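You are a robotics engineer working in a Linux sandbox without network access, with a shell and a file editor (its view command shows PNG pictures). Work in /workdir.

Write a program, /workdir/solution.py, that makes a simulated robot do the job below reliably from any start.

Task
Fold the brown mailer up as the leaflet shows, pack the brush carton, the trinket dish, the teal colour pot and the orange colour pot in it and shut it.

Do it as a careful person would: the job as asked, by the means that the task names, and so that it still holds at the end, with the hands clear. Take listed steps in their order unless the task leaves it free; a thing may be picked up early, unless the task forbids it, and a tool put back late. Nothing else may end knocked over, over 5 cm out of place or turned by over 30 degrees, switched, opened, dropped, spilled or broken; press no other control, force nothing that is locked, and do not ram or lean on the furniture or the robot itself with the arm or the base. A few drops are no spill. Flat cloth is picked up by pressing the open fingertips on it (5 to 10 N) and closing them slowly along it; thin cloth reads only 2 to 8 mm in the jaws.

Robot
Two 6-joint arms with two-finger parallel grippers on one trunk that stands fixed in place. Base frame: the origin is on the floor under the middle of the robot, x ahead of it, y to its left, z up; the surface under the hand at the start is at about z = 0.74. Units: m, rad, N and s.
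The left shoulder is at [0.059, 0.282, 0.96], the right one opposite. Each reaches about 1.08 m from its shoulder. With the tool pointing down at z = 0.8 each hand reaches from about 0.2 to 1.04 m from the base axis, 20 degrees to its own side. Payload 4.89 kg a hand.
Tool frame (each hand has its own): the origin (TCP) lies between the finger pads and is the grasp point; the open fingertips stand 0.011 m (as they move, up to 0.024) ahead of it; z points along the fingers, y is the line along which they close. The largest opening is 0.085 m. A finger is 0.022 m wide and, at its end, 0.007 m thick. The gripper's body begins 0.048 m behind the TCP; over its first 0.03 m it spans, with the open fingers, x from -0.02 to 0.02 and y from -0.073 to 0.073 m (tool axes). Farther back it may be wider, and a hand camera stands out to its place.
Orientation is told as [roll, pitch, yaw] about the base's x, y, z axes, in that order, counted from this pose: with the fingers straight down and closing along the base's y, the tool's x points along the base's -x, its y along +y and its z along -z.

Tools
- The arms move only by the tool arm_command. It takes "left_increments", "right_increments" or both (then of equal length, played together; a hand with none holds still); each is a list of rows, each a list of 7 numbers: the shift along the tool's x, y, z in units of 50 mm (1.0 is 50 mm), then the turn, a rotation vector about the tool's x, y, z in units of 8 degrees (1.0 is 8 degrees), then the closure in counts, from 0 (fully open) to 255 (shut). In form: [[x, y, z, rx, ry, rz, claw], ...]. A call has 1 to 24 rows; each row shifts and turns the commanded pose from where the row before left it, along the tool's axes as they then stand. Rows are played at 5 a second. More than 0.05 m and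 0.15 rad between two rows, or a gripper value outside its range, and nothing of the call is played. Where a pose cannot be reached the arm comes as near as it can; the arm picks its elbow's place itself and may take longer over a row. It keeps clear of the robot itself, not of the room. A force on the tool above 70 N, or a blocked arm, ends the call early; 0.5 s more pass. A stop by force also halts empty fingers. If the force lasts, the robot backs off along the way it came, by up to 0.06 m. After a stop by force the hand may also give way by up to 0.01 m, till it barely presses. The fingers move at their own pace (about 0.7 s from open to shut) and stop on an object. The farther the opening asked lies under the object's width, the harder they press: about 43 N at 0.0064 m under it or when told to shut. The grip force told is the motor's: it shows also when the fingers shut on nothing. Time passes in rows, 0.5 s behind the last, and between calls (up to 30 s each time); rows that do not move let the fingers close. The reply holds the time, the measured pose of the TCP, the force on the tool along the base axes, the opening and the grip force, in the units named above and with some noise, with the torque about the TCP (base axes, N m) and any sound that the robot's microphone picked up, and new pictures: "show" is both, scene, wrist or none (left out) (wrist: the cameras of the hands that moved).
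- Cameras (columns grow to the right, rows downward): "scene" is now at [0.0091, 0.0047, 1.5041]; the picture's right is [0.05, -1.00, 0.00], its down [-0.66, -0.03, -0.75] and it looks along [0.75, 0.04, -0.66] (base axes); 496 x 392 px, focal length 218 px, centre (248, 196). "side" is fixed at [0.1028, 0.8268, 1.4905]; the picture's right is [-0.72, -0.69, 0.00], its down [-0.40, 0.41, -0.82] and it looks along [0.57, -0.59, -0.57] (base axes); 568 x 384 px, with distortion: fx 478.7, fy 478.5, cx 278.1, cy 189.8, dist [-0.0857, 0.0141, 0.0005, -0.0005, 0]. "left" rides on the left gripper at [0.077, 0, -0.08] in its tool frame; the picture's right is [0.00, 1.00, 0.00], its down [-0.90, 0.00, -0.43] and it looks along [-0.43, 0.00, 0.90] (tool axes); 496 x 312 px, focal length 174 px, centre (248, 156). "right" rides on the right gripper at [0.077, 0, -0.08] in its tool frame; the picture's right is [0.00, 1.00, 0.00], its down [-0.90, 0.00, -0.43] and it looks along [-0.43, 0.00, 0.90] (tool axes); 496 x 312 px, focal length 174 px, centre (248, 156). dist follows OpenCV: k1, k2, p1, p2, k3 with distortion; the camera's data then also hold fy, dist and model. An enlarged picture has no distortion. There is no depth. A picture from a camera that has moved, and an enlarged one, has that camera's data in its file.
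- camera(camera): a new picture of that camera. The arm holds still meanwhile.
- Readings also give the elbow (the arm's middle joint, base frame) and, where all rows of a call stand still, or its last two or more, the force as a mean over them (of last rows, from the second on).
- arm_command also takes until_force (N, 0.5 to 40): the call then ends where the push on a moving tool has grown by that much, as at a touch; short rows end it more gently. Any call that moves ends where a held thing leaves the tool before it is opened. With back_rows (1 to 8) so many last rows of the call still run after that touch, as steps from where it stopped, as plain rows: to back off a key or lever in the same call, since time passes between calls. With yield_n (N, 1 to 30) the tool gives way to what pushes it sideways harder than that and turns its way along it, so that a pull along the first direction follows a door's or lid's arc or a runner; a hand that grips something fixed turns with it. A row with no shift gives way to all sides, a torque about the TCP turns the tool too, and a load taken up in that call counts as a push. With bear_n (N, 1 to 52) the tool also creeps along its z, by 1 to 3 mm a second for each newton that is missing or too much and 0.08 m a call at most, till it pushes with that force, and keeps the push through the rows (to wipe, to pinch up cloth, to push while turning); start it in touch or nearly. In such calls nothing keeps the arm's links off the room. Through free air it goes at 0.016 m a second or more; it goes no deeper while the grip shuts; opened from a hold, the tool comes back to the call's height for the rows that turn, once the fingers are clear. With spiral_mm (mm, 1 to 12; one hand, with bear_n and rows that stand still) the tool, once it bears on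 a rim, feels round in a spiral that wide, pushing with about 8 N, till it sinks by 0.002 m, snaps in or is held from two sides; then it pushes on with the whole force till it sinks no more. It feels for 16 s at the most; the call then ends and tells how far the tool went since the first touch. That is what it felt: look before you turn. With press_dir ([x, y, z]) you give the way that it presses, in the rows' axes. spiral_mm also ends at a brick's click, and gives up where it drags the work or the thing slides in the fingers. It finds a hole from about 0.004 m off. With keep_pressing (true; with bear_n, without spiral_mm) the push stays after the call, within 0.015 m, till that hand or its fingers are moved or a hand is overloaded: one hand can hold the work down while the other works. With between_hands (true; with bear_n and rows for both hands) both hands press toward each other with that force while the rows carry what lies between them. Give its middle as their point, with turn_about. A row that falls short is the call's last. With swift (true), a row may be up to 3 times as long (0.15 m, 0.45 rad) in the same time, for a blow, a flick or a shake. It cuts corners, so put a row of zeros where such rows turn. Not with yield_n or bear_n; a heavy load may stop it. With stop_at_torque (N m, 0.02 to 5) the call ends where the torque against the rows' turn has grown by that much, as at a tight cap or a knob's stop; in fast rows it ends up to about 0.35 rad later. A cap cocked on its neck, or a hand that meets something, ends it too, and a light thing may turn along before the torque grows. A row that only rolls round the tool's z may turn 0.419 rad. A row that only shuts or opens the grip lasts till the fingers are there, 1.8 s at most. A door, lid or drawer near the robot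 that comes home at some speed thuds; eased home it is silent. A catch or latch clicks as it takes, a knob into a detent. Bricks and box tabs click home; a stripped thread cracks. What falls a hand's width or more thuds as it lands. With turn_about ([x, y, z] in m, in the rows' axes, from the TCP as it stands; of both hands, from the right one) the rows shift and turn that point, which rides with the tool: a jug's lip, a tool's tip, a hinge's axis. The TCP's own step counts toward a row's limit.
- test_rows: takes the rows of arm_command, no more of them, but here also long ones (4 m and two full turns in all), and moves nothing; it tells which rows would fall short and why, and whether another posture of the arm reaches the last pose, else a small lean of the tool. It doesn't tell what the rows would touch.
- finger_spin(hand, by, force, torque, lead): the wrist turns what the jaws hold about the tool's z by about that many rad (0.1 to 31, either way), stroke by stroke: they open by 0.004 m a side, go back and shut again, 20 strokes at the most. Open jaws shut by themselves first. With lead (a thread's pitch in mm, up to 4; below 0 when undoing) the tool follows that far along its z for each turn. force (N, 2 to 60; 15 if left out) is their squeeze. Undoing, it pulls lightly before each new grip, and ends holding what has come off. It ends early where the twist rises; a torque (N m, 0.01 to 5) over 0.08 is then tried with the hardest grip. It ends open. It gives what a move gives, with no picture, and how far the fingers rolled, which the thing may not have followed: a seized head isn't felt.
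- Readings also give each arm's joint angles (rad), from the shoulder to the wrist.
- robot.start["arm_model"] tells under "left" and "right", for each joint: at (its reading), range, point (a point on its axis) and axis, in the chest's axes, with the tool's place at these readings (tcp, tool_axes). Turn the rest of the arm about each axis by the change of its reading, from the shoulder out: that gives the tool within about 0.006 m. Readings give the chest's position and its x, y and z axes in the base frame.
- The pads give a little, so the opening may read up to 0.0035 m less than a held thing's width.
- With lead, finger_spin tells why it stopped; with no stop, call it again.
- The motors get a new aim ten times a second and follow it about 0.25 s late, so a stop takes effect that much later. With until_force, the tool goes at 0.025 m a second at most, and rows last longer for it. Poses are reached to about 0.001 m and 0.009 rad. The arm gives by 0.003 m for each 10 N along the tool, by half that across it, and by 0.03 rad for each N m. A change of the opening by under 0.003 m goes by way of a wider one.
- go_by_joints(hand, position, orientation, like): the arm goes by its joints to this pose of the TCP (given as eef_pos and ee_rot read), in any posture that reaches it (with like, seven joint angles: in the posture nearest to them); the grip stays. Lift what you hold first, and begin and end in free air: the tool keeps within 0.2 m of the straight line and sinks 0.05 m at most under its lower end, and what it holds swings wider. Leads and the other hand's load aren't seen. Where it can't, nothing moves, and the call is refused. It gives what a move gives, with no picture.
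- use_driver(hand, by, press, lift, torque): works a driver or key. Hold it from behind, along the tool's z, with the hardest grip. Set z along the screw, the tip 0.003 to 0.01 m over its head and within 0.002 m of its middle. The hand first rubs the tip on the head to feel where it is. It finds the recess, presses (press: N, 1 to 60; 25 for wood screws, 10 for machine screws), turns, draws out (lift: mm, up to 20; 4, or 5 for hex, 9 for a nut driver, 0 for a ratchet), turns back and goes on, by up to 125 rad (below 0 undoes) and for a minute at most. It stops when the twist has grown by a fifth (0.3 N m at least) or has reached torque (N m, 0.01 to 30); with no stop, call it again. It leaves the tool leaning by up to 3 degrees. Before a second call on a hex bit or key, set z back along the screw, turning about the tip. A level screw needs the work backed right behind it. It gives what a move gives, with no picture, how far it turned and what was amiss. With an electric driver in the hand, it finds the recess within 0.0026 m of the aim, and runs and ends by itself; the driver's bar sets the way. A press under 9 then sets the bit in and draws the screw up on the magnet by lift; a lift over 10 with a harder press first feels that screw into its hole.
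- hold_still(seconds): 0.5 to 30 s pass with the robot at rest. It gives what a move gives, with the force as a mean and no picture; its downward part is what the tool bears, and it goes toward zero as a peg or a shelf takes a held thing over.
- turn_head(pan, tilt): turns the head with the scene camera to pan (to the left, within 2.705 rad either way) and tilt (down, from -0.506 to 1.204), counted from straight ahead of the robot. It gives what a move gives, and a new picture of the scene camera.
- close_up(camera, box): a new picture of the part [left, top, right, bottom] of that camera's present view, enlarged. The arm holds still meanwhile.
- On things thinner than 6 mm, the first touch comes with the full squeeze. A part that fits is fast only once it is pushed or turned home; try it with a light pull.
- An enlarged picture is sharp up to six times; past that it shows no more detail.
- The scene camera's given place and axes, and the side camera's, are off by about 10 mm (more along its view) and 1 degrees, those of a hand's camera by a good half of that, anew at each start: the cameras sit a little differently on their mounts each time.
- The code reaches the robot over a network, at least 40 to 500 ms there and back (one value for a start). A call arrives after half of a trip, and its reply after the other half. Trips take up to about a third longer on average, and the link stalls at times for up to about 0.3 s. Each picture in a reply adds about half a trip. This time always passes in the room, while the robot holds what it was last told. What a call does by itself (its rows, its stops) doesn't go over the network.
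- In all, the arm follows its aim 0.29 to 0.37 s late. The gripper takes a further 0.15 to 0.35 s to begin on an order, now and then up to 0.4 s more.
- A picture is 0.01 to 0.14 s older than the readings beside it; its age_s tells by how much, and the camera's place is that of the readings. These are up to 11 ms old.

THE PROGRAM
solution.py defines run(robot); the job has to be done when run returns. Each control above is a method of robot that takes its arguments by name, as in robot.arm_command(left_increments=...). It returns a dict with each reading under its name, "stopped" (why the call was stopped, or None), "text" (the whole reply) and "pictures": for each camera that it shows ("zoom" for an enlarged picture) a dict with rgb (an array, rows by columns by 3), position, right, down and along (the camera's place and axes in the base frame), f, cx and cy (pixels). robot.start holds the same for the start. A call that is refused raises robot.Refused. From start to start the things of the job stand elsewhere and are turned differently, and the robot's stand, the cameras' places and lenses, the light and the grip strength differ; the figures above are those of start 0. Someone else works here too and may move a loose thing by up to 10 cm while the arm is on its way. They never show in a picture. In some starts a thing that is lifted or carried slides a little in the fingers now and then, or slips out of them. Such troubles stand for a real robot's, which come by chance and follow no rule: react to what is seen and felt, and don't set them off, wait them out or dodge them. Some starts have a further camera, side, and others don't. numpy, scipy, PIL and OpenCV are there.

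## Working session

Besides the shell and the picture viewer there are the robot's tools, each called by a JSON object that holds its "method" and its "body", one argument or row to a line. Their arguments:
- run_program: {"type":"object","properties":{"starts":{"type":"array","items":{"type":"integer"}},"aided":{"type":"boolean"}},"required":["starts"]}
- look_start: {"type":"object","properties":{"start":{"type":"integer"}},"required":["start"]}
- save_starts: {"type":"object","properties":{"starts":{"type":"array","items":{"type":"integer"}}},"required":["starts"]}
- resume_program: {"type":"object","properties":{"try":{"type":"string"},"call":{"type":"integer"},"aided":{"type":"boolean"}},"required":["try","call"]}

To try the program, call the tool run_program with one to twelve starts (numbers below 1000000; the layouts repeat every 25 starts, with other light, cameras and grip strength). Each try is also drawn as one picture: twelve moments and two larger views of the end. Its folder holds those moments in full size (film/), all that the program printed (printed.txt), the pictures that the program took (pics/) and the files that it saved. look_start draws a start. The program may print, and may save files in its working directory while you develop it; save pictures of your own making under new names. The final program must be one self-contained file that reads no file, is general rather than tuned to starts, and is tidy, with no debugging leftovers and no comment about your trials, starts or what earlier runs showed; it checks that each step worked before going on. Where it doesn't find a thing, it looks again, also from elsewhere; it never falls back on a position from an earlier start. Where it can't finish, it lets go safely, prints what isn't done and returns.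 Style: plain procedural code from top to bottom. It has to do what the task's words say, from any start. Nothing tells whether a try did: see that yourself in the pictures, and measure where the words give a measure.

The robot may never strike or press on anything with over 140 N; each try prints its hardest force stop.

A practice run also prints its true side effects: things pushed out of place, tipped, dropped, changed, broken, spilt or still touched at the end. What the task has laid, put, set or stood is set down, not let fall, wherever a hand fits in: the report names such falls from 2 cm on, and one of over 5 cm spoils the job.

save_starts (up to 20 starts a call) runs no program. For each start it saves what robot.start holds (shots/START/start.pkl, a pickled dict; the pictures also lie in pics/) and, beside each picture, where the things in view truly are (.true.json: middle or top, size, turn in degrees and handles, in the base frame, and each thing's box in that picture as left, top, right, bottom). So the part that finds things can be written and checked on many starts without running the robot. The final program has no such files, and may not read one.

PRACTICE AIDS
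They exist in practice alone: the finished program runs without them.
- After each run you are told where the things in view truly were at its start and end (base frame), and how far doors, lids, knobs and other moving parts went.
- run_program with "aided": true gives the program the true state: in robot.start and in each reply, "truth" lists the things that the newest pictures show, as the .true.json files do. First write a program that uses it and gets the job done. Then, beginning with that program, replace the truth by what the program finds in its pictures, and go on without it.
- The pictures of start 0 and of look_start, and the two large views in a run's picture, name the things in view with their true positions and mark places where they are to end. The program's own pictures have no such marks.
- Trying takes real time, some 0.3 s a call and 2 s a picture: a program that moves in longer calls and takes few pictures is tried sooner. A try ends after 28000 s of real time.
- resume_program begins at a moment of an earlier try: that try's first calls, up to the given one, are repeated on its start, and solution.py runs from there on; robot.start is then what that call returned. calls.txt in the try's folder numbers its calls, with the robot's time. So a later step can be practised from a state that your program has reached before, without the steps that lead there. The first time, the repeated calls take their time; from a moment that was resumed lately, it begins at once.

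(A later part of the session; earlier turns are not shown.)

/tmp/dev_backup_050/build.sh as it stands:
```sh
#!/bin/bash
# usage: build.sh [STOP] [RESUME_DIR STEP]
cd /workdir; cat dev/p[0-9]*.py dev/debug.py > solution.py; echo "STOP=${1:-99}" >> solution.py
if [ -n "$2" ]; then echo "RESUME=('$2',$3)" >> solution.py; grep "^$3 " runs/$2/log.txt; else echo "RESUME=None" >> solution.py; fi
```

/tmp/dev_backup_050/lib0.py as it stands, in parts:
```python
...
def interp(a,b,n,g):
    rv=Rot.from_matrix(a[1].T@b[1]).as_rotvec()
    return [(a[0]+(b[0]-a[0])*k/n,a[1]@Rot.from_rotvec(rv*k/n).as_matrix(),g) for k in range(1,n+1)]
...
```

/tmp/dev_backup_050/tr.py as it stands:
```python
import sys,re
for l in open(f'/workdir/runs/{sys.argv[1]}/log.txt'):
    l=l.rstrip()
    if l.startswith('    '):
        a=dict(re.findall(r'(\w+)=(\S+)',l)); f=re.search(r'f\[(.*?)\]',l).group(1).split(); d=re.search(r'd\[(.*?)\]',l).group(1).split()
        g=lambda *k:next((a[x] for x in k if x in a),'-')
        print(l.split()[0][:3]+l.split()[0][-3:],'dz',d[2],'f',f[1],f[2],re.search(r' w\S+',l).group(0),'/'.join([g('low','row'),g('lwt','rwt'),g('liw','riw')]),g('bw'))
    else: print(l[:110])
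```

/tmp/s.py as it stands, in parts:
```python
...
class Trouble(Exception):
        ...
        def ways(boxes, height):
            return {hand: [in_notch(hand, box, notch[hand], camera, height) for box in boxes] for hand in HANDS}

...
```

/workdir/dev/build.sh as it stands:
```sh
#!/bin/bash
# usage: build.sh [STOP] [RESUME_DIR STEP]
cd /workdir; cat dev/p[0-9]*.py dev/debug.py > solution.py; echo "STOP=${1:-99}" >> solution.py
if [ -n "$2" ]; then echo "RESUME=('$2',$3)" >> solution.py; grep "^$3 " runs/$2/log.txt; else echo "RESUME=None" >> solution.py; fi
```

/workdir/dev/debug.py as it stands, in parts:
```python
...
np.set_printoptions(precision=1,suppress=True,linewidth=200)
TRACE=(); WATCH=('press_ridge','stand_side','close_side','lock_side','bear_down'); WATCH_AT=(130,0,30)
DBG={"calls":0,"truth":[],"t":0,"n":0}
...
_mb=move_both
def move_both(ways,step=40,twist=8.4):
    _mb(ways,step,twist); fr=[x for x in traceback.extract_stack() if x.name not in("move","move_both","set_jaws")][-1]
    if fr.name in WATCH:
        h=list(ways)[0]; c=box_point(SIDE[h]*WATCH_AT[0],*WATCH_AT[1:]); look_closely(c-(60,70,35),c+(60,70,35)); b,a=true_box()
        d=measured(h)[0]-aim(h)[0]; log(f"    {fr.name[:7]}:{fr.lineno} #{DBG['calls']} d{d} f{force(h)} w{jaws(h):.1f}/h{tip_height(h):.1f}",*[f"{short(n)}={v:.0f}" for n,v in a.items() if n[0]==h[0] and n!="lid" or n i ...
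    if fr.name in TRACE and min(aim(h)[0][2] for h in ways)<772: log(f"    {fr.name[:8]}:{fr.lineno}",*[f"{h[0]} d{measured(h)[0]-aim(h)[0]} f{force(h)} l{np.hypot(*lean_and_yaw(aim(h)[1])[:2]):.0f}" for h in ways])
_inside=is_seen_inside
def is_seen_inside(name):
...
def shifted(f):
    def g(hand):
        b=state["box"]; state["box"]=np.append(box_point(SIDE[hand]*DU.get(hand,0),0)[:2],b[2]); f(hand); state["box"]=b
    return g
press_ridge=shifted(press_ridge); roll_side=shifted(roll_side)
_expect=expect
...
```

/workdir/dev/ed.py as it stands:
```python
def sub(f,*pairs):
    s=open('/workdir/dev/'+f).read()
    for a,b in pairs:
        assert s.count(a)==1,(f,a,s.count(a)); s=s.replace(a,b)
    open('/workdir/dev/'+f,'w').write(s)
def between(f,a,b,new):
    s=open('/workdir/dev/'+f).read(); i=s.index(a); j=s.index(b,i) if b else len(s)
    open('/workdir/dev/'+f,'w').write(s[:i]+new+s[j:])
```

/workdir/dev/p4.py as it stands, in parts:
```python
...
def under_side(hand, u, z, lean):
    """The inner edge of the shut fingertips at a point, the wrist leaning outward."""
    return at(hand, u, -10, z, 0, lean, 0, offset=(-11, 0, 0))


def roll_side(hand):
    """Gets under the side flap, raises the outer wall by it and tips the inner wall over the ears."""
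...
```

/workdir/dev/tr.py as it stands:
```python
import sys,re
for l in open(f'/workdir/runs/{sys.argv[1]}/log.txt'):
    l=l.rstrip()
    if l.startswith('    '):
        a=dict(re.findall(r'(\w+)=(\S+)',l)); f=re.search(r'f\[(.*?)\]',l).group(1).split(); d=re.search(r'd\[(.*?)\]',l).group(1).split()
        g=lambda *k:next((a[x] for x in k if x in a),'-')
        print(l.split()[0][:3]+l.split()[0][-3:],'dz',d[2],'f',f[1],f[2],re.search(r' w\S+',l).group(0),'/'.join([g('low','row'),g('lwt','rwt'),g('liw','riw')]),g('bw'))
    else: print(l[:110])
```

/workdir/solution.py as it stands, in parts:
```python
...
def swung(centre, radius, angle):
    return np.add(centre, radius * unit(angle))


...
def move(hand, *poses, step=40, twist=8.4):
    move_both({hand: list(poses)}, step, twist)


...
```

{"method": "resume_program", "body": {
  "try": "052_start8",
  "call": 229,
  "aided": true
}}

```text
start 8: the program ran to its end; ended at 640 s after 157 calls; force stops 0; side effects: none; picture: runs/055_start8/film.png
truly, at the start (base frame, m): brown mailer middle [0.753, 0.037, 0.741], turned -68.0 degrees; brush carton middle [0.693, 0.293, 0.749], turned -168.0 degrees; brown mailer inside top [0.756, 0.039, 0.742], turned -68.0 degrees; trinket dish middle [0.867, 0.286, 0.75], turned 145.0 degrees; colour pot middle [0.718, -0.225, 0.75], turned 85.0 degrees; colour pot middle [0.91, -0.166, 0.75], turned -49.0 degrees; mould key middle [0.785, -0.423, 0.748], turned -90.0 degrees; pouring collar middle [0.69, -0.45, 0.746], turned -90.0 degrees; mould key middle [0.84, -0.418, 0.748], turned -90.0 degrees; plaster cup model middle [0.685, -0.545, 0.766], turned -90.0 degrees; mould key middle [0.895, -0.424, 0.748], turned -90.0 degrees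; brown mailer right inner wall middle [0.82, -0.126, 0.741], turned to 0.0 degrees (shut 90.0, open 0.0); brown mailer right front ear middle [0.72, -0.098, 0.741], turned to -0.0 degrees (shut 90.0, open 0.0); mould key middle [0.95, -0.42, 0.748], turned -90.0 degrees; brown mailer right wall top middle [0.809, -0.099, 0.741], turned to 0.0 degrees (shut 90.0, open 0.0); brown mailer left inner wall middle [0.686, 0.2, 0.741], turned to 0.0 degrees (shut 90.0, open 0.0)
truly, at the end (base frame, m): brown mailer middle [0.661, -0.001, 0.741], turned -90.0 degrees; brush carton middle [0.693, 0.293, 0.749], turned -168.0 degrees; brown mailer inside top [0.665, -0.001, 0.742], turned -90.0 degrees; trinket dish middle [0.867, 0.286, 0.75], turned 145.0 degrees; colour pot middle [0.735, -0.271, 0.75], turned 85.0 degrees; colour pot middle [0.91, -0.166, 0.75], turned -49.0 degrees; brown mailer right lid wing middle [0.724, -0.103, 0.852], turned to 0.1 degrees (shut 90.0, open 0.0); brown mailer right wall top middle [0.662, -0.126, 0.786], turned to 24.7 degrees (shut 90.0, open 0.0); brown mailer left lid wing middle [0.722, 0.102, 0.852], turned to 0.6 degrees (shut 90.0, open 0.0); brown mailer right inner wall middle [0.661, -0.102, 0.799], turned to 79.7 degrees (shut 90.0, open 0.0); brown mailer left wall top middle [0.66, 0.088, 0.795], turned to 89.2 degrees (shut 90.0, open 0.0); brown mailer right outer wall middle [0.661, -0.109, 0.762], turned to 51.7 degrees (shut 90.0, open 0.0); brown mailer right front ear middle [0.628, -0.089, 0.768], turned to 92.4 degrees (shut 90.0, open 0.0); brown mailer left outer wall middle [0.66, 0.09, 0.768], turned to 89.5 degrees (shut 90.0, open 0.0); brown mailer left front ear middle [0.627, 0.087, 0.768], turned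 to 89.5 degrees (shut 90.0, open 0.0); brown mailer left inner wall middle [0.66, 0.085, 0.769], turned to 90.1 degrees (shut 90.0, open 0.0)
truly, parts that move: brown mailer right inner wall turns from 90 (shut) to 0 (open) degrees: 0 at the start, 0 to 142.8 on the way, 79.7 at the end; brown mailer right front ear turns from 90 (shut) to 0 (open) degrees: -0 at the start, -0 to 105.6 on the way, 92.4 at the end; brown mailer right wall top turns from 90 (shut) to 0 (open) degrees: 0 at the start, 0 to 54.3 on the way, 24.7 at the end; brown mailer left inner wall turns from 90 (shut) to 0 (open) degrees: 0 at the start, 0 to 101.4 on the way, 90.1 at the end; brown mailer left lid wing turns from 90 (shut) to 0 (open) degrees: 0.8 at the start, 0.6 to 0.8 on the way, 0.6 at the end; brown mailer right lid wing turns from 90 (shut) to 0 (open) degrees: 0.1 at the start, 0.1 to 0.1 on the way, 0.1 at the end; brown mailer left wall top turns from 90 (shut) to 0 (open) degrees: 1.2 at the start, 0.3 to 100.1 on the way, 89.2 at the end; brown mailer left front ear turns from 90 (shut) to 0 (open) degrees: 91.3 at the start, 89.5 to 98.1 on the way, 89.5 at the end
TROUBLE the right wall has not locked
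```

```bash
cd /workdir && python3 dev/tr.py 055_start8 | grep -v "  o.*\(make_room\|get_set\|approach\)"
```

```text
8 fold_side('left',) #229 t0
  o28 #254 crease_side s0.81 [658.9  -0.7   0.2] e[ 0.8  0.1 -0. ] liw=17
pre197 dz 1.2 f 0.1 3.5  w0.0/h63.3 91/12/46 83
pre198 dz 10. f 0.1 24.5  w0.0/h58.1 91/72/24 83
pre199 dz 11.8 f 0.5 25.1  w0.0/h55.8 90/86/24 83
bea975 dz 13.6 f -0.7 29.9  w0.0/h55.6 90/89/24 84
pre204 dz -0.1 f -0.1 0.9  w0.0/h89.9 51/52/24 85
clo212 dz 0.4 f 0.6 -0.2  w38.3/h53.3 51/52/24 85
clo213 dz 0.5 f 0.4 0.6  w38.3/h56.4 89/52/24 85
clo214 dz 1.7 f 2.3 3.2  w22.3/h21.5 90/97/51 85
clo216 dz 4.9 f 0.7 10.5  w17.9/h18.9 90/100/62 86
clo216 dz 1.4 f 1.3 2.6  w9.6/h15.4 89/74/101 86
clo216 dz -0.7 f 4.4 -2.  w6.4/h13.3 90/83/97 86
clo216 dz -0.8 f 4.2 0.1  w6.4/h13.3 90/84/96 86
clo218 dz 0.5 f 0.2 -0.2  w33.6/h16.6 90/84/95 86
clo219 dz 0.8 f 0.3 -0.3  w70.5/h26.0 90/85/94 86
clo220 dz 3.1 f 0. -0.3  w70.5/h108.3 90/85/94 86
loc226 dz 0.8 f -0.3 0.1  w0.0/h105.8 90/85/94 86
loc228 dz 0.7 f -0.2 0.1  w0.0/h62.7 90/85/94 86
   !! #296 lock_side:1229  heard: click, click
loc229 dz 4.8 f 0.2 7.3  w0.0/h55.8 90/89/90 86
loc233 dz 1.7 f -1. 0.6  w0.0/h131.7 -/89/90 86
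  o29 #305 fold_side s0.94 [660.5   0.2   0.1] e[0.5 0.2 0.1] low=89/90 bw=86 lid=-0
9 fold_side('right',) #305 t516
  o33 #330 crease_side s0.75 [661.5   0.    0.1] e[ 0.7 -0.  -0.1] riw=19 (fw 86)
pre197 dz 2.3 f -0.7 1.7  w0.0/h64.3 60/13/91 -
pre198 dz 9.1 f -7.1 18.7  w0.0/h57.1 57/12/105 -
pre199 dz 11.7 f -2.3 23.2  w0.0/h55.7 57/10/107 -
bea975 dz 14.3 f -1.2 28.9  w0.0/h55.6 58/9/108 -
pre204 dz 0.3 f -1. -0.4  w0.0/h90.4 -/1/63 86
clo212 dz 1.2 f -0.6 0.  w38.0/h54.1 33/2/66 86
clo213 dz 2.1 f -1.5 0.9  w38.0/h58.0 88/3/75 -
clo214 dz 0.6 f 0.8 0.3  w24.1/h20.6 90/9/143 -
clo216 dz 3.9 f -0.9 3.2  w15.4/h17.9 90/30/135 -
clo216 dz 2. f -1. 2.1  w10.8/h16.0 90/43/129 -
clo216 dz 0.6 f -2.2 1.8  w6.9/h14.6 90/53/126 -
clo216 dz 0.5 f -3. 1.  w6.6/h14.6 90/54/125 -
clo218 dz 0.8 f 1.1 -0.7  w32.8/h16.8 89/40/118 -
clo219 dz 2.4 f -0.6 -0.9  w70.3/h27.5 77/29/80 -
clo220 dz 0. f -0.2 -0.1  w70.3/h105.1 -/-/80 86
loc226 dz 0.8 f 1.2 0.5  w0.0/h105.8 -/28/80 86
loc228 dz 1.3 f 0.2 0.  w0.0/h63.3 -/29/84 86
loc229 dz 6.4 f -0.8 11.3  w0.0/h57.4 51/29/90 -
bea975 dz 7.7 f 0.3 14.5  w0.0/h57.2 51/28/91 -
bea975 dz 11.6 f 0.4 20.5  w0.0/h56.9 52/26/93 -
bea975 dz 13. f 2.5 24.  w0.0/h56.5 53/24/95 -
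loc233 dz 0.8 f -0.2 -0.2  w0.0/h130.8 -/-/80 86
  o34 #386 fold_side s0.81 [661.5  -1.5   0.5] e[ 0.8 -0.5  0.3] row=49/52 bw=86 lid=-0 (rwt 25) (riw 80)
   XX #386 the right wall has not locked [0.0, 0.0] [-0.4  0.3  0. ] [0.3 0.1 0.1]
   TT the right wall has not locked
end 638.6
```

```bash
cd /workdir/dev && python3 - <<'E'
from ed import *
between('p4.py','def roll_side','def stand_side','''def roll_side(hand):
    """Gets under the side flap, slides in to near its creases, raises the outer wall and tips the inner wall over the ears."""
    move(hand, under_side(hand, 218, 100, 15), under_side(hand, 218, 40, 15))
    move(hand, under_side(hand, 214, 11, 22), under_side(hand, 197, 11, 22), step=10)
    move(hand, *[under_side(hand, *swung((90.8, 1), np.interp(angle, [10, 34, 52], [103, 95, 74]), angle), np.interp(angle, [10, 40], [25, 35]))
                 for angle in range(10, 89, 6)])
    move(hand, *[under_side(hand, *swung((90, 60), 16, angle), lean) for angle, lean in ((110, 35), (125, 35), (140, 32))])


''')
E
./build.sh 10 052_start8 8 >/dev/null; echo "DU={'left':3,'right':3}" >> ../solution.py
```

```text
(no output)
```

{"method": "resume_program", "body": {
  "try": "052_start8",
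  "call": 229,
  "aided": true
}}

```text
start 8: the program ran to its end; ended at 494 s after 60 calls; force stops 0; side effects: kit box is still touched; picture: runs/056_start8/film.png
truly, at the start (base frame, m): brown mailer middle [0.753, 0.037, 0.741], turned -68.0 degrees; brush carton middle [0.693, 0.293, 0.749], turned -168.0 degrees; brown mailer inside top [0.756, 0.039, 0.742], turned -68.0 degrees; trinket dish middle [0.867, 0.286, 0.75], turned 145.0 degrees; colour pot middle [0.718, -0.225, 0.75], turned 85.0 degrees; colour pot middle [0.91, -0.166, 0.75], turned -49.0 degrees; mould key middle [0.785, -0.423, 0.748], turned -90.0 degrees; pouring collar middle [0.69, -0.45, 0.746], turned -90.0 degrees; mould key middle [0.84, -0.418, 0.748], turned -90.0 degrees; plaster cup model middle [0.685, -0.545, 0.766], turned -90.0 degrees; mould key middle [0.895, -0.424, 0.748], turned -90.0 degrees; brown mailer right inner wall middle [0.82, -0.126, 0.741], turned to 0.0 degrees (shut 90.0, open 0.0); brown mailer right front ear middle [0.72, -0.098, 0.741], turned to -0.0 degrees (shut 90.0, open 0.0); mould key middle [0.95, -0.42, 0.748], turned -90.0 degrees; brown mailer right wall top middle [0.809, -0.099, 0.741], turned to 0.0 degrees (shut 90.0, open 0.0); brown mailer left inner wall middle [0.686, 0.2, 0.741], turned to 0.0 degrees (shut 90.0, open 0.0)
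truly, at the end (base frame, m): brown mailer middle [0.66, 0.0, 0.741], turned -90.0 degrees; brush carton middle [0.693, 0.293, 0.749], turned -168.0 degrees; brown mailer inside top [0.664, 0.0, 0.742], turned -90.0 degrees; trinket dish middle [0.867, 0.286, 0.75], turned 145.0 degrees; colour pot middle [0.91, -0.166, 0.75], turned -49.0 degrees; brown mailer right front ear middle [0.626, -0.088, 0.768], turned to 92.2 degrees (shut 90.0, open 0.0); brown mailer front wall middle [0.602, 0.0, 0.768], turned to 85.9 degrees (shut 90.0, open 0.0); brown mailer right back ear middle [0.694, -0.088, 0.769], turned to 91.7 degrees (shut 90.0, open 0.0); brown mailer back wall middle [0.718, 0.0, 0.768], turned to 84.3 degrees (shut 90.0, open 0.0); brown mailer left lid wing middle [0.726, 0.102, 0.851], turned to 0.7 degrees (shut 90.0, open 0.0); brown mailer right outer wall middle [0.66, -0.118, 0.741], turned to 0.1 degrees (shut 90.0, open 0.0); brown mailer lid middle [0.726, 0.0, 0.849], turned to 0.8 degrees (shut 90.0, open 0.0); brown mailer left back ear middle [0.694, 0.088, 0.769], turned to 91.0 degrees (shut 90.0, open 0.0); brown mailer left front ear middle [0.626, 0.088, 0.768], turned to 91.0 degrees (shut 90.0, open 0.0); brown mailer left inner wall middle [0.66, 0.143, 0.776], turned to 93.6 degrees (shut 90.0, open 0.0); brown mailer right wall top middle [0.66, -0.147, 0.741], turned to 0.1 degrees (shut 90.0, open 0.0)
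truly, parts that move: brown mailer right inner wall turns from 90 (shut) to 0 (open) degrees: 0 at the start, 0 to 0 on the way, 0 at the end; brown mailer right front ear turns from 90 (shut) to 0 (open) degrees: -0 at the start, -0 to 92.4 on the way, 92.2 at the end; brown mailer right wall top turns from 90 (shut) to 0 (open) degrees: 0 at the start, 0 to 0.2 on the way, 0.1 at the end; brown mailer left inner wall turns from 90 (shut) to 0 (open) degrees: 0 at the start, 0 to 156.5 on the way, 93.6 at the end; brown mailer left lid wing turns from 90 (shut) to 0 (open) degrees: 0.8 at the start, 0.7 to 0.8 on the way, 0.7 at the end; brown mailer right lid wing turns from 90 (shut) to 0 (open) degrees: 0.1 at the start, 0.1 to 0.1 on the way, 0.1 at the end; brown mailer left wall top turns from 90 (shut) to 0 (open) degrees: 1.2 at the start, 0.3 to 12 on the way, 2.9 at the end; brown mailer left front ear turns from 90 (shut) to 0 (open) degrees: 91.3 at the start, 89.4 to 105.3 on the way, 91 at the end
TROUBLE the left wall has not closed over the ears
```

```bash
cd /workdir && python3 dev/tr.py 056_start8 | grep -v "  o.*\(make_room\|get_set\|approach\)"
```

```text
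8 fold_side('left',) #229 t0
  o28 #254 crease_side s0.82 [659.5  -0.9   0.1] e[ 1.3  0.2 -0.1] liw=16
pre196 dz -0.3 f 0.6 0.7  w0.0/h61.7 47/11/104 83
pre197 dz 7.7 f 5.2 21.6  w0.0/h55.7 43/11/110 83
pre198 dz 12.3 f -1.2 27.9  w0.0/h56.3 46/10/110 84
bea975 dz 13. f -1.9 29.6  w0.0/h56.2 46/10/110 84
pre203 dz -0.6 f -0.5 -0.1  w0.0/h89.4 -/1/65 84
clo211 dz -0.2 f 0.2 0.9  w37.8/h52.6 22/1/65 84
clo212 dz -0.1 f 0.8 -0.3  w37.8/h55.7 30/8/131 84
clo213 dz -0. f 0.3 0.2  w24.0/h20.0 18/7/156 84
clo215 dz -0.2 f -1.3 1.4  w15.5/h13.8 7/7/156 84
clo215 dz -0. f -0.8 1.1  w9.3/h14.0 8/7/156 84
clo215 dz -0.1 f 0. -0.2  w5.4/h13.9 9/6/156 84
clo215 dz -0.3 f 0.2 1.  w2.2/h13.7 12/7/156 84
clo217 dz 0.1 f -2.1 2.2  w33.7/h16.2 -0/3/154 84
clo218 dz 1. f -1. 0.6  w70.9/h26.3 -0/3/143 84
clo219 dz 0.8 f 0.3 0.7  w70.9/h106.1 -/-/94 84
   XX #289 the left wall has not closed over the ears [70.9, 0.0] [0.1 0.3 0.7] [-1.7 -1.9 25.9]
   TT the left wall has not closed over the ears
end 493.4
```

```bash
cd /workdir/dev && python3 - <<'E'
from ed import *
sub('debug.py',('''    _mb(ways,step,twist); fr=[x for x in traceback.extract_stack() if x.name not in("move","move_both","set_jaws")][-1]
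''','''    fr=[x for x in traceback.extract_stack() if x.name not in("move","move_both","set_jaws")][-1]
    if fr.name in SPLIT and len(list(ways.values())[0])>1:
        for p in list(ways.values())[0]: move_both({list(ways)[0]:[p]},step,twist)
        return
    _mb(ways,step,twist)
'''),("TRACE=();","TRACE=(); SPLIT=();"))
E
./build.sh 9 052_start8 8 >/dev/null; cat >> ../solution.py <<'E'
DU={'left':3,'right':3}; SPLIT=WATCH=('roll_side',)
def press_ridge(hand): raise SystemExit
E
```

```text
(no output)
```

{"method": "resume_program", "body": {
  "try": "052_start8",
  "call": 229,
  "aided": true
}}

```text
start 8: the program ran to its end; ended at 477 s after 67 calls; force stops 0; side effects: kit box is still touched; kit box left inner is still touched; picture: runs/057_start8/film.png
truly, at the start (base frame, m): brown mailer middle [0.753, 0.037, 0.741], turned -68.0 degrees; brush carton middle [0.693, 0.293, 0.749], turned -168.0 degrees; brown mailer inside top [0.756, 0.039, 0.742], turned -68.0 degrees; trinket dish middle [0.867, 0.286, 0.75], turned 145.0 degrees; colour pot middle [0.718, -0.225, 0.75], turned 85.0 degrees; colour pot middle [0.91, -0.166, 0.75], turned -49.0 degrees; mould key middle [0.785, -0.423, 0.748], turned -90.0 degrees; pouring collar middle [0.69, -0.45, 0.746], turned -90.0 degrees; mould key middle [0.84, -0.418, 0.748], turned -90.0 degrees; plaster cup model middle [0.685, -0.545, 0.766], turned -90.0 degrees; mould key middle [0.895, -0.424, 0.748], turned -90.0 degrees; brown mailer right inner wall middle [0.82, -0.126, 0.741], turned to 0.0 degrees (shut 90.0, open 0.0); brown mailer right front ear middle [0.72, -0.098, 0.741], turned to -0.0 degrees (shut 90.0, open 0.0); mould key middle [0.95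, -0.42, 0.748], turned -90.0 degrees; brown mailer right wall top middle [0.809, -0.099, 0.741], turned to 0.0 degrees (shut 90.0, open 0.0); brown mailer left inner wall middle [0.686, 0.2, 0.741], turned to 0.0 degrees (shut 90.0, open 0.0)
truly, at the end (base frame, m): brown mailer middle [0.659, 0.0, 0.741], turned -90.0 degrees; brush carton middle [0.693, 0.293, 0.749], turned -168.0 degrees; brown mailer inside top [0.663, 0.0, 0.742], turned -90.0 degrees; trinket dish middle [0.867, 0.286, 0.75], turned 145.0 degrees; colour pot middle [0.91, -0.166, 0.75], turned -49.0 degrees; brown mailer left inner wall middle [0.659, 0.102, 0.797], turned to 97.2 degrees (shut 90.0, open 0.0); brown mailer left wall top middle [0.659, 0.126, 0.785], turned to 10.1 degrees (shut 90.0, open 0.0); brown mailer right front ear middle [0.625, -0.088, 0.769], turned to 92.3 degrees (shut 90.0, open 0.0); brown mailer front wall middle [0.6, 0.0, 0.768], turned to 84.5 degrees (shut 90.0, open 0.0); brown mailer left front ear middle [0.625, 0.088, 0.769], turned to 91.3 degrees (shut 90.0, open 0.0); brown mailer left outer wall middle [0.659, 0.108, 0.762], turned to 51.2 degrees (shut 90.0, open 0.0); brown mailer right back ear middle [0.694, -0.088, 0.769], turned to 91.8 degrees (shut 90.0, open 0.0); brown mailer back wall middle [0.718, 0.0, 0.768], turned to 82.6 degrees (shut 90.0, open 0.0); brown mailer left back ear middle [0.694, 0.087, 0.769], turned to 93.4 degrees (shut 90.0, open 0.0); brown mailer left lid wing middle [0.728, 0.102, 0.851], turned to 0.7 degrees (shut 90.0, open 0.0); brown mailer right outer wall middle [0.659, -0.118, 0.741], turned to 0.0 degrees (shut 90.0, open 0.0)
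truly, parts that move: brown mailer right inner wall turns from 90 (shut) to 0 (open) degrees: 0 at the start, 0 to 0 on the way, 0 at the end; brown mailer right front ear turns from 90 (shut) to 0 (open) degrees: -0 at the start, -0 to 92.4 on the way, 92.3 at the end; brown mailer right wall top turns from 90 (shut) to 0 (open) degrees: 0 at the start, 0 to 0.2 on the way, 0.1 at the end; brown mailer left inner wall turns from 90 (shut) to 0 (open) degrees: 0 at the start, 0 to 97.2 on the way, 97.2 at the end; brown mailer left lid wing turns from 90 (shut) to 0 (open) degrees: 0.8 at the start, 0.7 to 0.8 on the way, 0.7 at the end; brown mailer right lid wing turns from 90 (shut) to 0 (open) degrees: 0.1 at the start, 0.1 to 0.1 on the way, 0.1 at the end; brown mailer left wall top turns from 90 (shut) to 0 (open) degrees: 1.2 at the start, 0.3 to 13.4 on the way, 10.1 at the end; brown mailer left front ear turns from 90 (shut) to 0 (open) degrees: 91.3 at the start, 91.3 to 91.3 on the way, 91.3 at the end
```

```bash
cd /workdir && python3 dev/tr.py 057_start8 | grep -v "  o.*\(make_room\|get_set\|approach\)"
```

```text
8 fold_side('left',) #229 t0
  o28 #254 crease_side s0.83 [658.9  -0.5   0. ] e[ 0.9 -0.5  0. ] liw=18
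rol177 dz 0.9 f 0.2 -0.1  w0.0/h98.0 -/-/22 83
rol177 dz 1.1 f -0.1 0.  w0.0/h38.2 -/0/22 83
rol178 dz 0.2 f -0.3 -0.3  w0.0/h7.0 0/0/22 83
rol178 dz 0.1 f 0.6 0.6  w0.0/h6.9 0/0/22 83
rol179 dz 0.5 f 0.1 -0.2  w0.0/h14.7 1/2/24 83
rol179 dz 0.3 f 0.6 0.3  w0.0/h24.1 5/3/27 83
rol179 dz 1.3 f 0.9 -0.9  w0.0/h34.1 8/5/31 83
rol179 dz 0.6 f 0. -1.2  w0.0/h41.5 10/6/35 83
rol179 dz 0.6 f 1.3 -0.2  w0.0/h48.7 13/8/40 83
rol179 dz 0.7 f 1.1 0.2  w0.0/h51.9 12/12/51 83
rol179 dz 0.5 f 0.8 -0.2  w0.0/h53.4 13/13/64 83
rol179 dz -0.2 f 0.7 0.  w0.0/h52.8 13/13/76 83
rol179 dz 0.1 f 0.6 -0.7  w0.0/h57.5 19/13/77 83
rol179 dz 0.8 f 0.3 -0.2  w0.0/h62.0 24/12/78 83
rol179 dz 0.1 f 0.5 0.  w0.0/h64.3 29/12/79 83
rol179 dz 0.7 f 1.2 0.1  w0.0/h67.2 34/12/80 83
rol179 dz 0.2 f 0.4 0.8  w0.0/h68.1 39/12/82 83
rol179 dz 0.4 f 0.6 -0.6  w0.0/h69.0 43/11/84 83
rol181 dz 0.3 f 0.7 0.8  w0.0/h69.0 49/11/87 83
rol181 dz 0.8 f 1.2 0.9  w0.0/h67.6 51/10/92 83
rol181 dz 1.2 f 1.4 0.1  w0.0/h65.7 51/10/97 83
end 476.9
```

```bash
cd /workdir/dev && python3 - <<'E'
from ed import *
between('p4.py','def roll_side','def press_ridge','''def lift_side(hand):
    """Gets under the side flap and swings it up by its far edge, so that it stays well off the table."""
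    move(hand, under_side(hand, 218, 100, 15), under_side(hand, 218, 40, 15))
    move(hand, under_side(hand, 214, 11, 22), under_side(hand, 197, 11, 22), step=10)
    way = [under_side(hand, *swung((90.8, 1), np.interp(angle, [10, 40], [103, 97]), angle), np.interp(angle, [10, 60], [25, 35]))
           for angle in range(10, 91, 8)]
    move(hand, *way, *way[-3:3:-2])


def stand_side(hand):
    """Pushes the outer wall upright and slides up over its top, which tips the inner wall over the ears."""
    move(hand, under_side(hand, 185, 75, 35), under_side(hand, 170, 24, 35))
    move(hand, *[under_side(hand, *swung((91.8, 1), 46, angle), 35) for angle in range(30, 91, 10)], step=10)
    move(hand, *[under_side(hand, u, z, 35) for u, z in ((91.8, 59), (86, 68), (80, 69))], step=4)


''')
sub('p4.py',('''        roll_side(hand)
    else:
        stand_side(hand)
''','''        lift_side(hand)
    stand_side(hand)
'''))
sub('debug.py',("roll_side=shifted(roll_side)","stand_side=shifted(stand_side); lift_side=shifted(lift_side)"))
E
./build.sh 10 052_start8 8 >/dev/null; cat >> ../solution.py <<'E'
DU={'left':3,'right':-3}; SPLIT=('lift_side','stand_side'); WATCH=SPLIT+('press_ridge',)
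E
```

```text
(no output)
```

{"method": "resume_program", "body": {
  "try": "052_start8",
  "call": 229,
  "aided": true
}}

```text
start 8: the program ran to its end; ended at 719 s after 237 calls; force stops 0; side effects: none; picture: runs/058_start8/film.png
truly, at the start (base frame, m): brown mailer middle [0.753, 0.037, 0.741], turned -68.0 degrees; brush carton middle [0.693, 0.293, 0.749], turned -168.0 degrees; brown mailer inside top [0.756, 0.039, 0.742], turned -68.0 degrees; trinket dish middle [0.867, 0.286, 0.75], turned 145.0 degrees; colour pot middle [0.718, -0.225, 0.75], turned 85.0 degrees; colour pot middle [0.91, -0.166, 0.75], turned -49.0 degrees; mould key middle [0.785, -0.423, 0.748], turned -90.0 degrees; pouring collar middle [0.69, -0.45, 0.746], turned -90.0 degrees; mould key middle [0.84, -0.418, 0.748], turned -90.0 degrees; plaster cup model middle [0.685, -0.545, 0.766], turned -90.0 degrees; mould key middle [0.895, -0.424, 0.748], turned -90.0 degrees; brown mailer right inner wall middle [0.82, -0.126, 0.741], turned to 0.0 degrees (shut 90.0, open 0.0); brown mailer right front ear middle [0.72, -0.098, 0.741], turned to -0.0 degrees (shut 90.0, open 0.0); mould key middle [0.95, -0.42, 0.748], turned -90.0 degrees; brown mailer right wall top middle [0.809, -0.099, 0.741], turned to 0.0 degrees (shut 90.0, open 0.0); brown mailer left inner wall middle [0.686, 0.2, 0.741], turned to 0.0 degrees (shut 90.0, open 0.0)
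truly, at the end (base frame, m): brown mailer middle [0.661, 0.001, 0.741], turned -90.0 degrees; brush carton middle [0.693, 0.293, 0.749], turned -168.0 degrees; brown mailer inside top [0.665, 0.001, 0.742], turned -90.0 degrees; trinket dish middle [0.867, 0.286, 0.75], turned 145.0 degrees; colour pot middle [0.735, -0.271, 0.75], turned 85.0 degrees; colour pot middle [0.91, -0.166, 0.75], turned -49.0 degrees; brown mailer left lid wing middle [0.723, 0.103, 0.852], turned to 0.6 degrees (shut 90.0, open 0.0); brown mailer right lid wing middle [0.723, -0.102, 0.852], turned to 0.1 degrees (shut 90.0, open 0.0); brown mailer left wall top middle [0.661, 0.089, 0.796], turned to 73.3 degrees (shut 90.0, open 0.0); brown mailer right wall top middle [0.661, -0.088, 0.795], turned to 89.3 degrees (shut 90.0, open 0.0); brown mailer left outer wall middle [0.661, 0.092, 0.768], turned to 89.6 degrees (shut 90.0, open 0.0); brown mailer left front ear middle [0.627, 0.089, 0.768], turned to 89.5 degrees (shut 90.0, open 0.0); brown mailer right outer wall middle [0.661, -0.091, 0.768], turned to 89.5 degrees (shut 90.0, open 0.0); brown mailer right front ear middle [0.627, -0.088, 0.768], turned to 89.5 degrees (shut 90.0, open 0.0); brown mailer left inner wall middle [0.661, 0.086, 0.77], turned to 104.2 degrees (shut 90.0, open 0.0); brown mailer right inner wall middle [0.661, -0.085, 0.769], turned to 89.9 degrees (shut 90.0, open 0.0)
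truly, parts that move: brown mailer right inner wall turns from 90 (shut) to 0 (open) degrees: 0 at the start, 0 to 105.5 on the way, 89.9 at the end; brown mailer right front ear turns from 90 (shut) to 0 (open) degrees: -0 at the start, -0 to 102 on the way, 89.5 at the end; brown mailer right wall top turns from 90 (shut) to 0 (open) degrees: 0 at the start, -0.9 to 101.4 on the way, 89.3 at the end; brown mailer left inner wall turns from 90 (shut) to 0 (open) degrees: 0 at the start, 0 to 107 on the way, 104.2 at the end; brown mailer left lid wing turns from 90 (shut) to 0 (open) degrees: 0.8 at the start, 0.6 to 0.8 on the way, 0.6 at the end; brown mailer right lid wing turns from 90 (shut) to 0 (open) degrees: 0.1 at the start, 0.1 to 0.1 on the way, 0.1 at the end; brown mailer left wall top turns from 90 (shut) to 0 (open) degrees: 1.2 at the start, 0.3 to 95.6 on the way, 73.3 at the end; brown mailer left front ear turns from 90 (shut) to 0 (open) degrees: 91.3 at the start, 89.5 to 106.8 on the way, 89.5 at the end
```

```bash
cd /workdir && python3 dev/tr.py 058_start8 | grep -v "  o.*\(make_room\|get_set\|approach\)" | awk '/^(lif|sta|pre)/{printf "%s %s,%s %s %s| ",substr($1,1,1),$5,$6,$8,$9; next}{print}'
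```

```text
8 fold_side('left',) #229 t0
  o28 #254 crease_side s0.82 [658.9  -0.6   0. ] e[ 0.9 -0.5  0. ] liw=18
l 0.2,0.8 -/-/22 83| l -0.1,0. -/0/22 83| l -0.3,-0.2 0/0/22 83| l -0.1,0.2 0/0/22 83| l 0.1,-0.4 1/2/24 83| l 0.7,-0.1 5/3/28 83| l 0.8,0. 10/6/33 83| l 0.8,-0.8 14/7/37 83| l 0.9,0.1 19/9/41 83| l 0.4,0.8 25/10/43 83| l 0.7,0.7 33/10/43 83| l 0.4,0.5 40/10/44 83| l 0.4,-0.1 48/10/44 83| l 0.7,-0.1 56/10/44 83| l 0.1,0.5 64/10/45 83| l 0.,0.3 54/6/34 83| l 0.,0.5 43/4/29 83| l 1.,-0.3 31/2/24 83| s 0.5,0.4 29/1/23 83| s 0.7,0.8 29/1/23 83| s 0.1,0.5 35/2/24 83| s 0.8,0. 42/2/23 83| s -0.1,-0.6 50/2/23 83| s 0.4,0.6 58/1/23 83| s 0.4,-0.7 68/1/23 83| s 0.9,-1.4 79/1/23 83| s 0.5,0.7 89/1/23 83| s -0.3,-0.5 89/1/23 83| s -0.3,0. 90/1/23 83| s 2.3,0.4 91/6/31 83| p 0.7,0.9 92/9/37 83| p -0.2,22.2 91/72/24 83| p -0.4,26.2 89/86/24 83| p 0.6,0.4 52/51/24 84|   o29 #349 fold_side s0.93 [661.3   0.9  -0.2] e[ 0.6 -0.1  0. ] low=90/90 bw=86 lid=-0 (lwt 73) (liw 105)
9 fold_side('right',) #349 t558
  o33 #374 crease_side s0.75 [662.1   1.3  -0.2] e[ 1.1  0.3 -0.2] riw=13 (liw 105) (fw 86) (lwt 73)
l -0.5,-0.1 -/-/- 86| l 0.2,-0.1 -/-1/16 86| l 0.,-0.1 -/-1/16 86| l 0.1,-0.8 1/2/20 86| l -0.8,-0.1 4/4/23 86| l -1.,-0.3 9/5/26 86| l -0.4,0.1 13/8/30 86| l -1.3,0.4 19/9/32 86| l -0.8,0.5 26/9/33 86| l -0.9,-0.6 33/9/33 86| l -0.2,-0.6 42/9/31 86| l -0.3,0.3 -/9/31 86| l -1.1,-0.8 -/8/30 86| l -0.7,-0.2 -/8/30 86| l -0.7,0.3 -/7/29 86| l -0.9,0.5 -/5/24 86| l 0.3,0. 49/3/21 86| l -0.1,0.4 36/1/18 86| s 0.7,0.2 -/1/18 86| s -0.7,0.8 36/1/18 86| s 0.,-0.8 40/2/18 86| s -0.9,-0.9 46/2/18 86| s -0.8,-0.1 53/2/18 86| s -0.7,-1.5 63/1/18 86| s -0.8,-1.5 73/1/18 -| s -0.6,-0.1 81/1/18 -| s -1.8,0.8 91/1/18 -| s -1.5,0. 90/2/18 86| s -2.1,0.7 91/6/23 86| s -2.,0.1 91/11/31 86|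 p -1.2,1. 91/13/36 86| p 1.,16.1 91/68/20 85| p 0.1,20.3 90/95/19 -| p 0.,-0.2 -/55/19 85|    !! #459 lock_side:1228  heard: click, click
  o34 #466 fold_side s0.92 [661.5   0.6   0. ] e[ 0.5 -0.1  0. ] row=89/90 bw=87 lid=-1 (lwt 73) (liw 104)
10 pack('teal pot',) #466 t717
end 717.2
```

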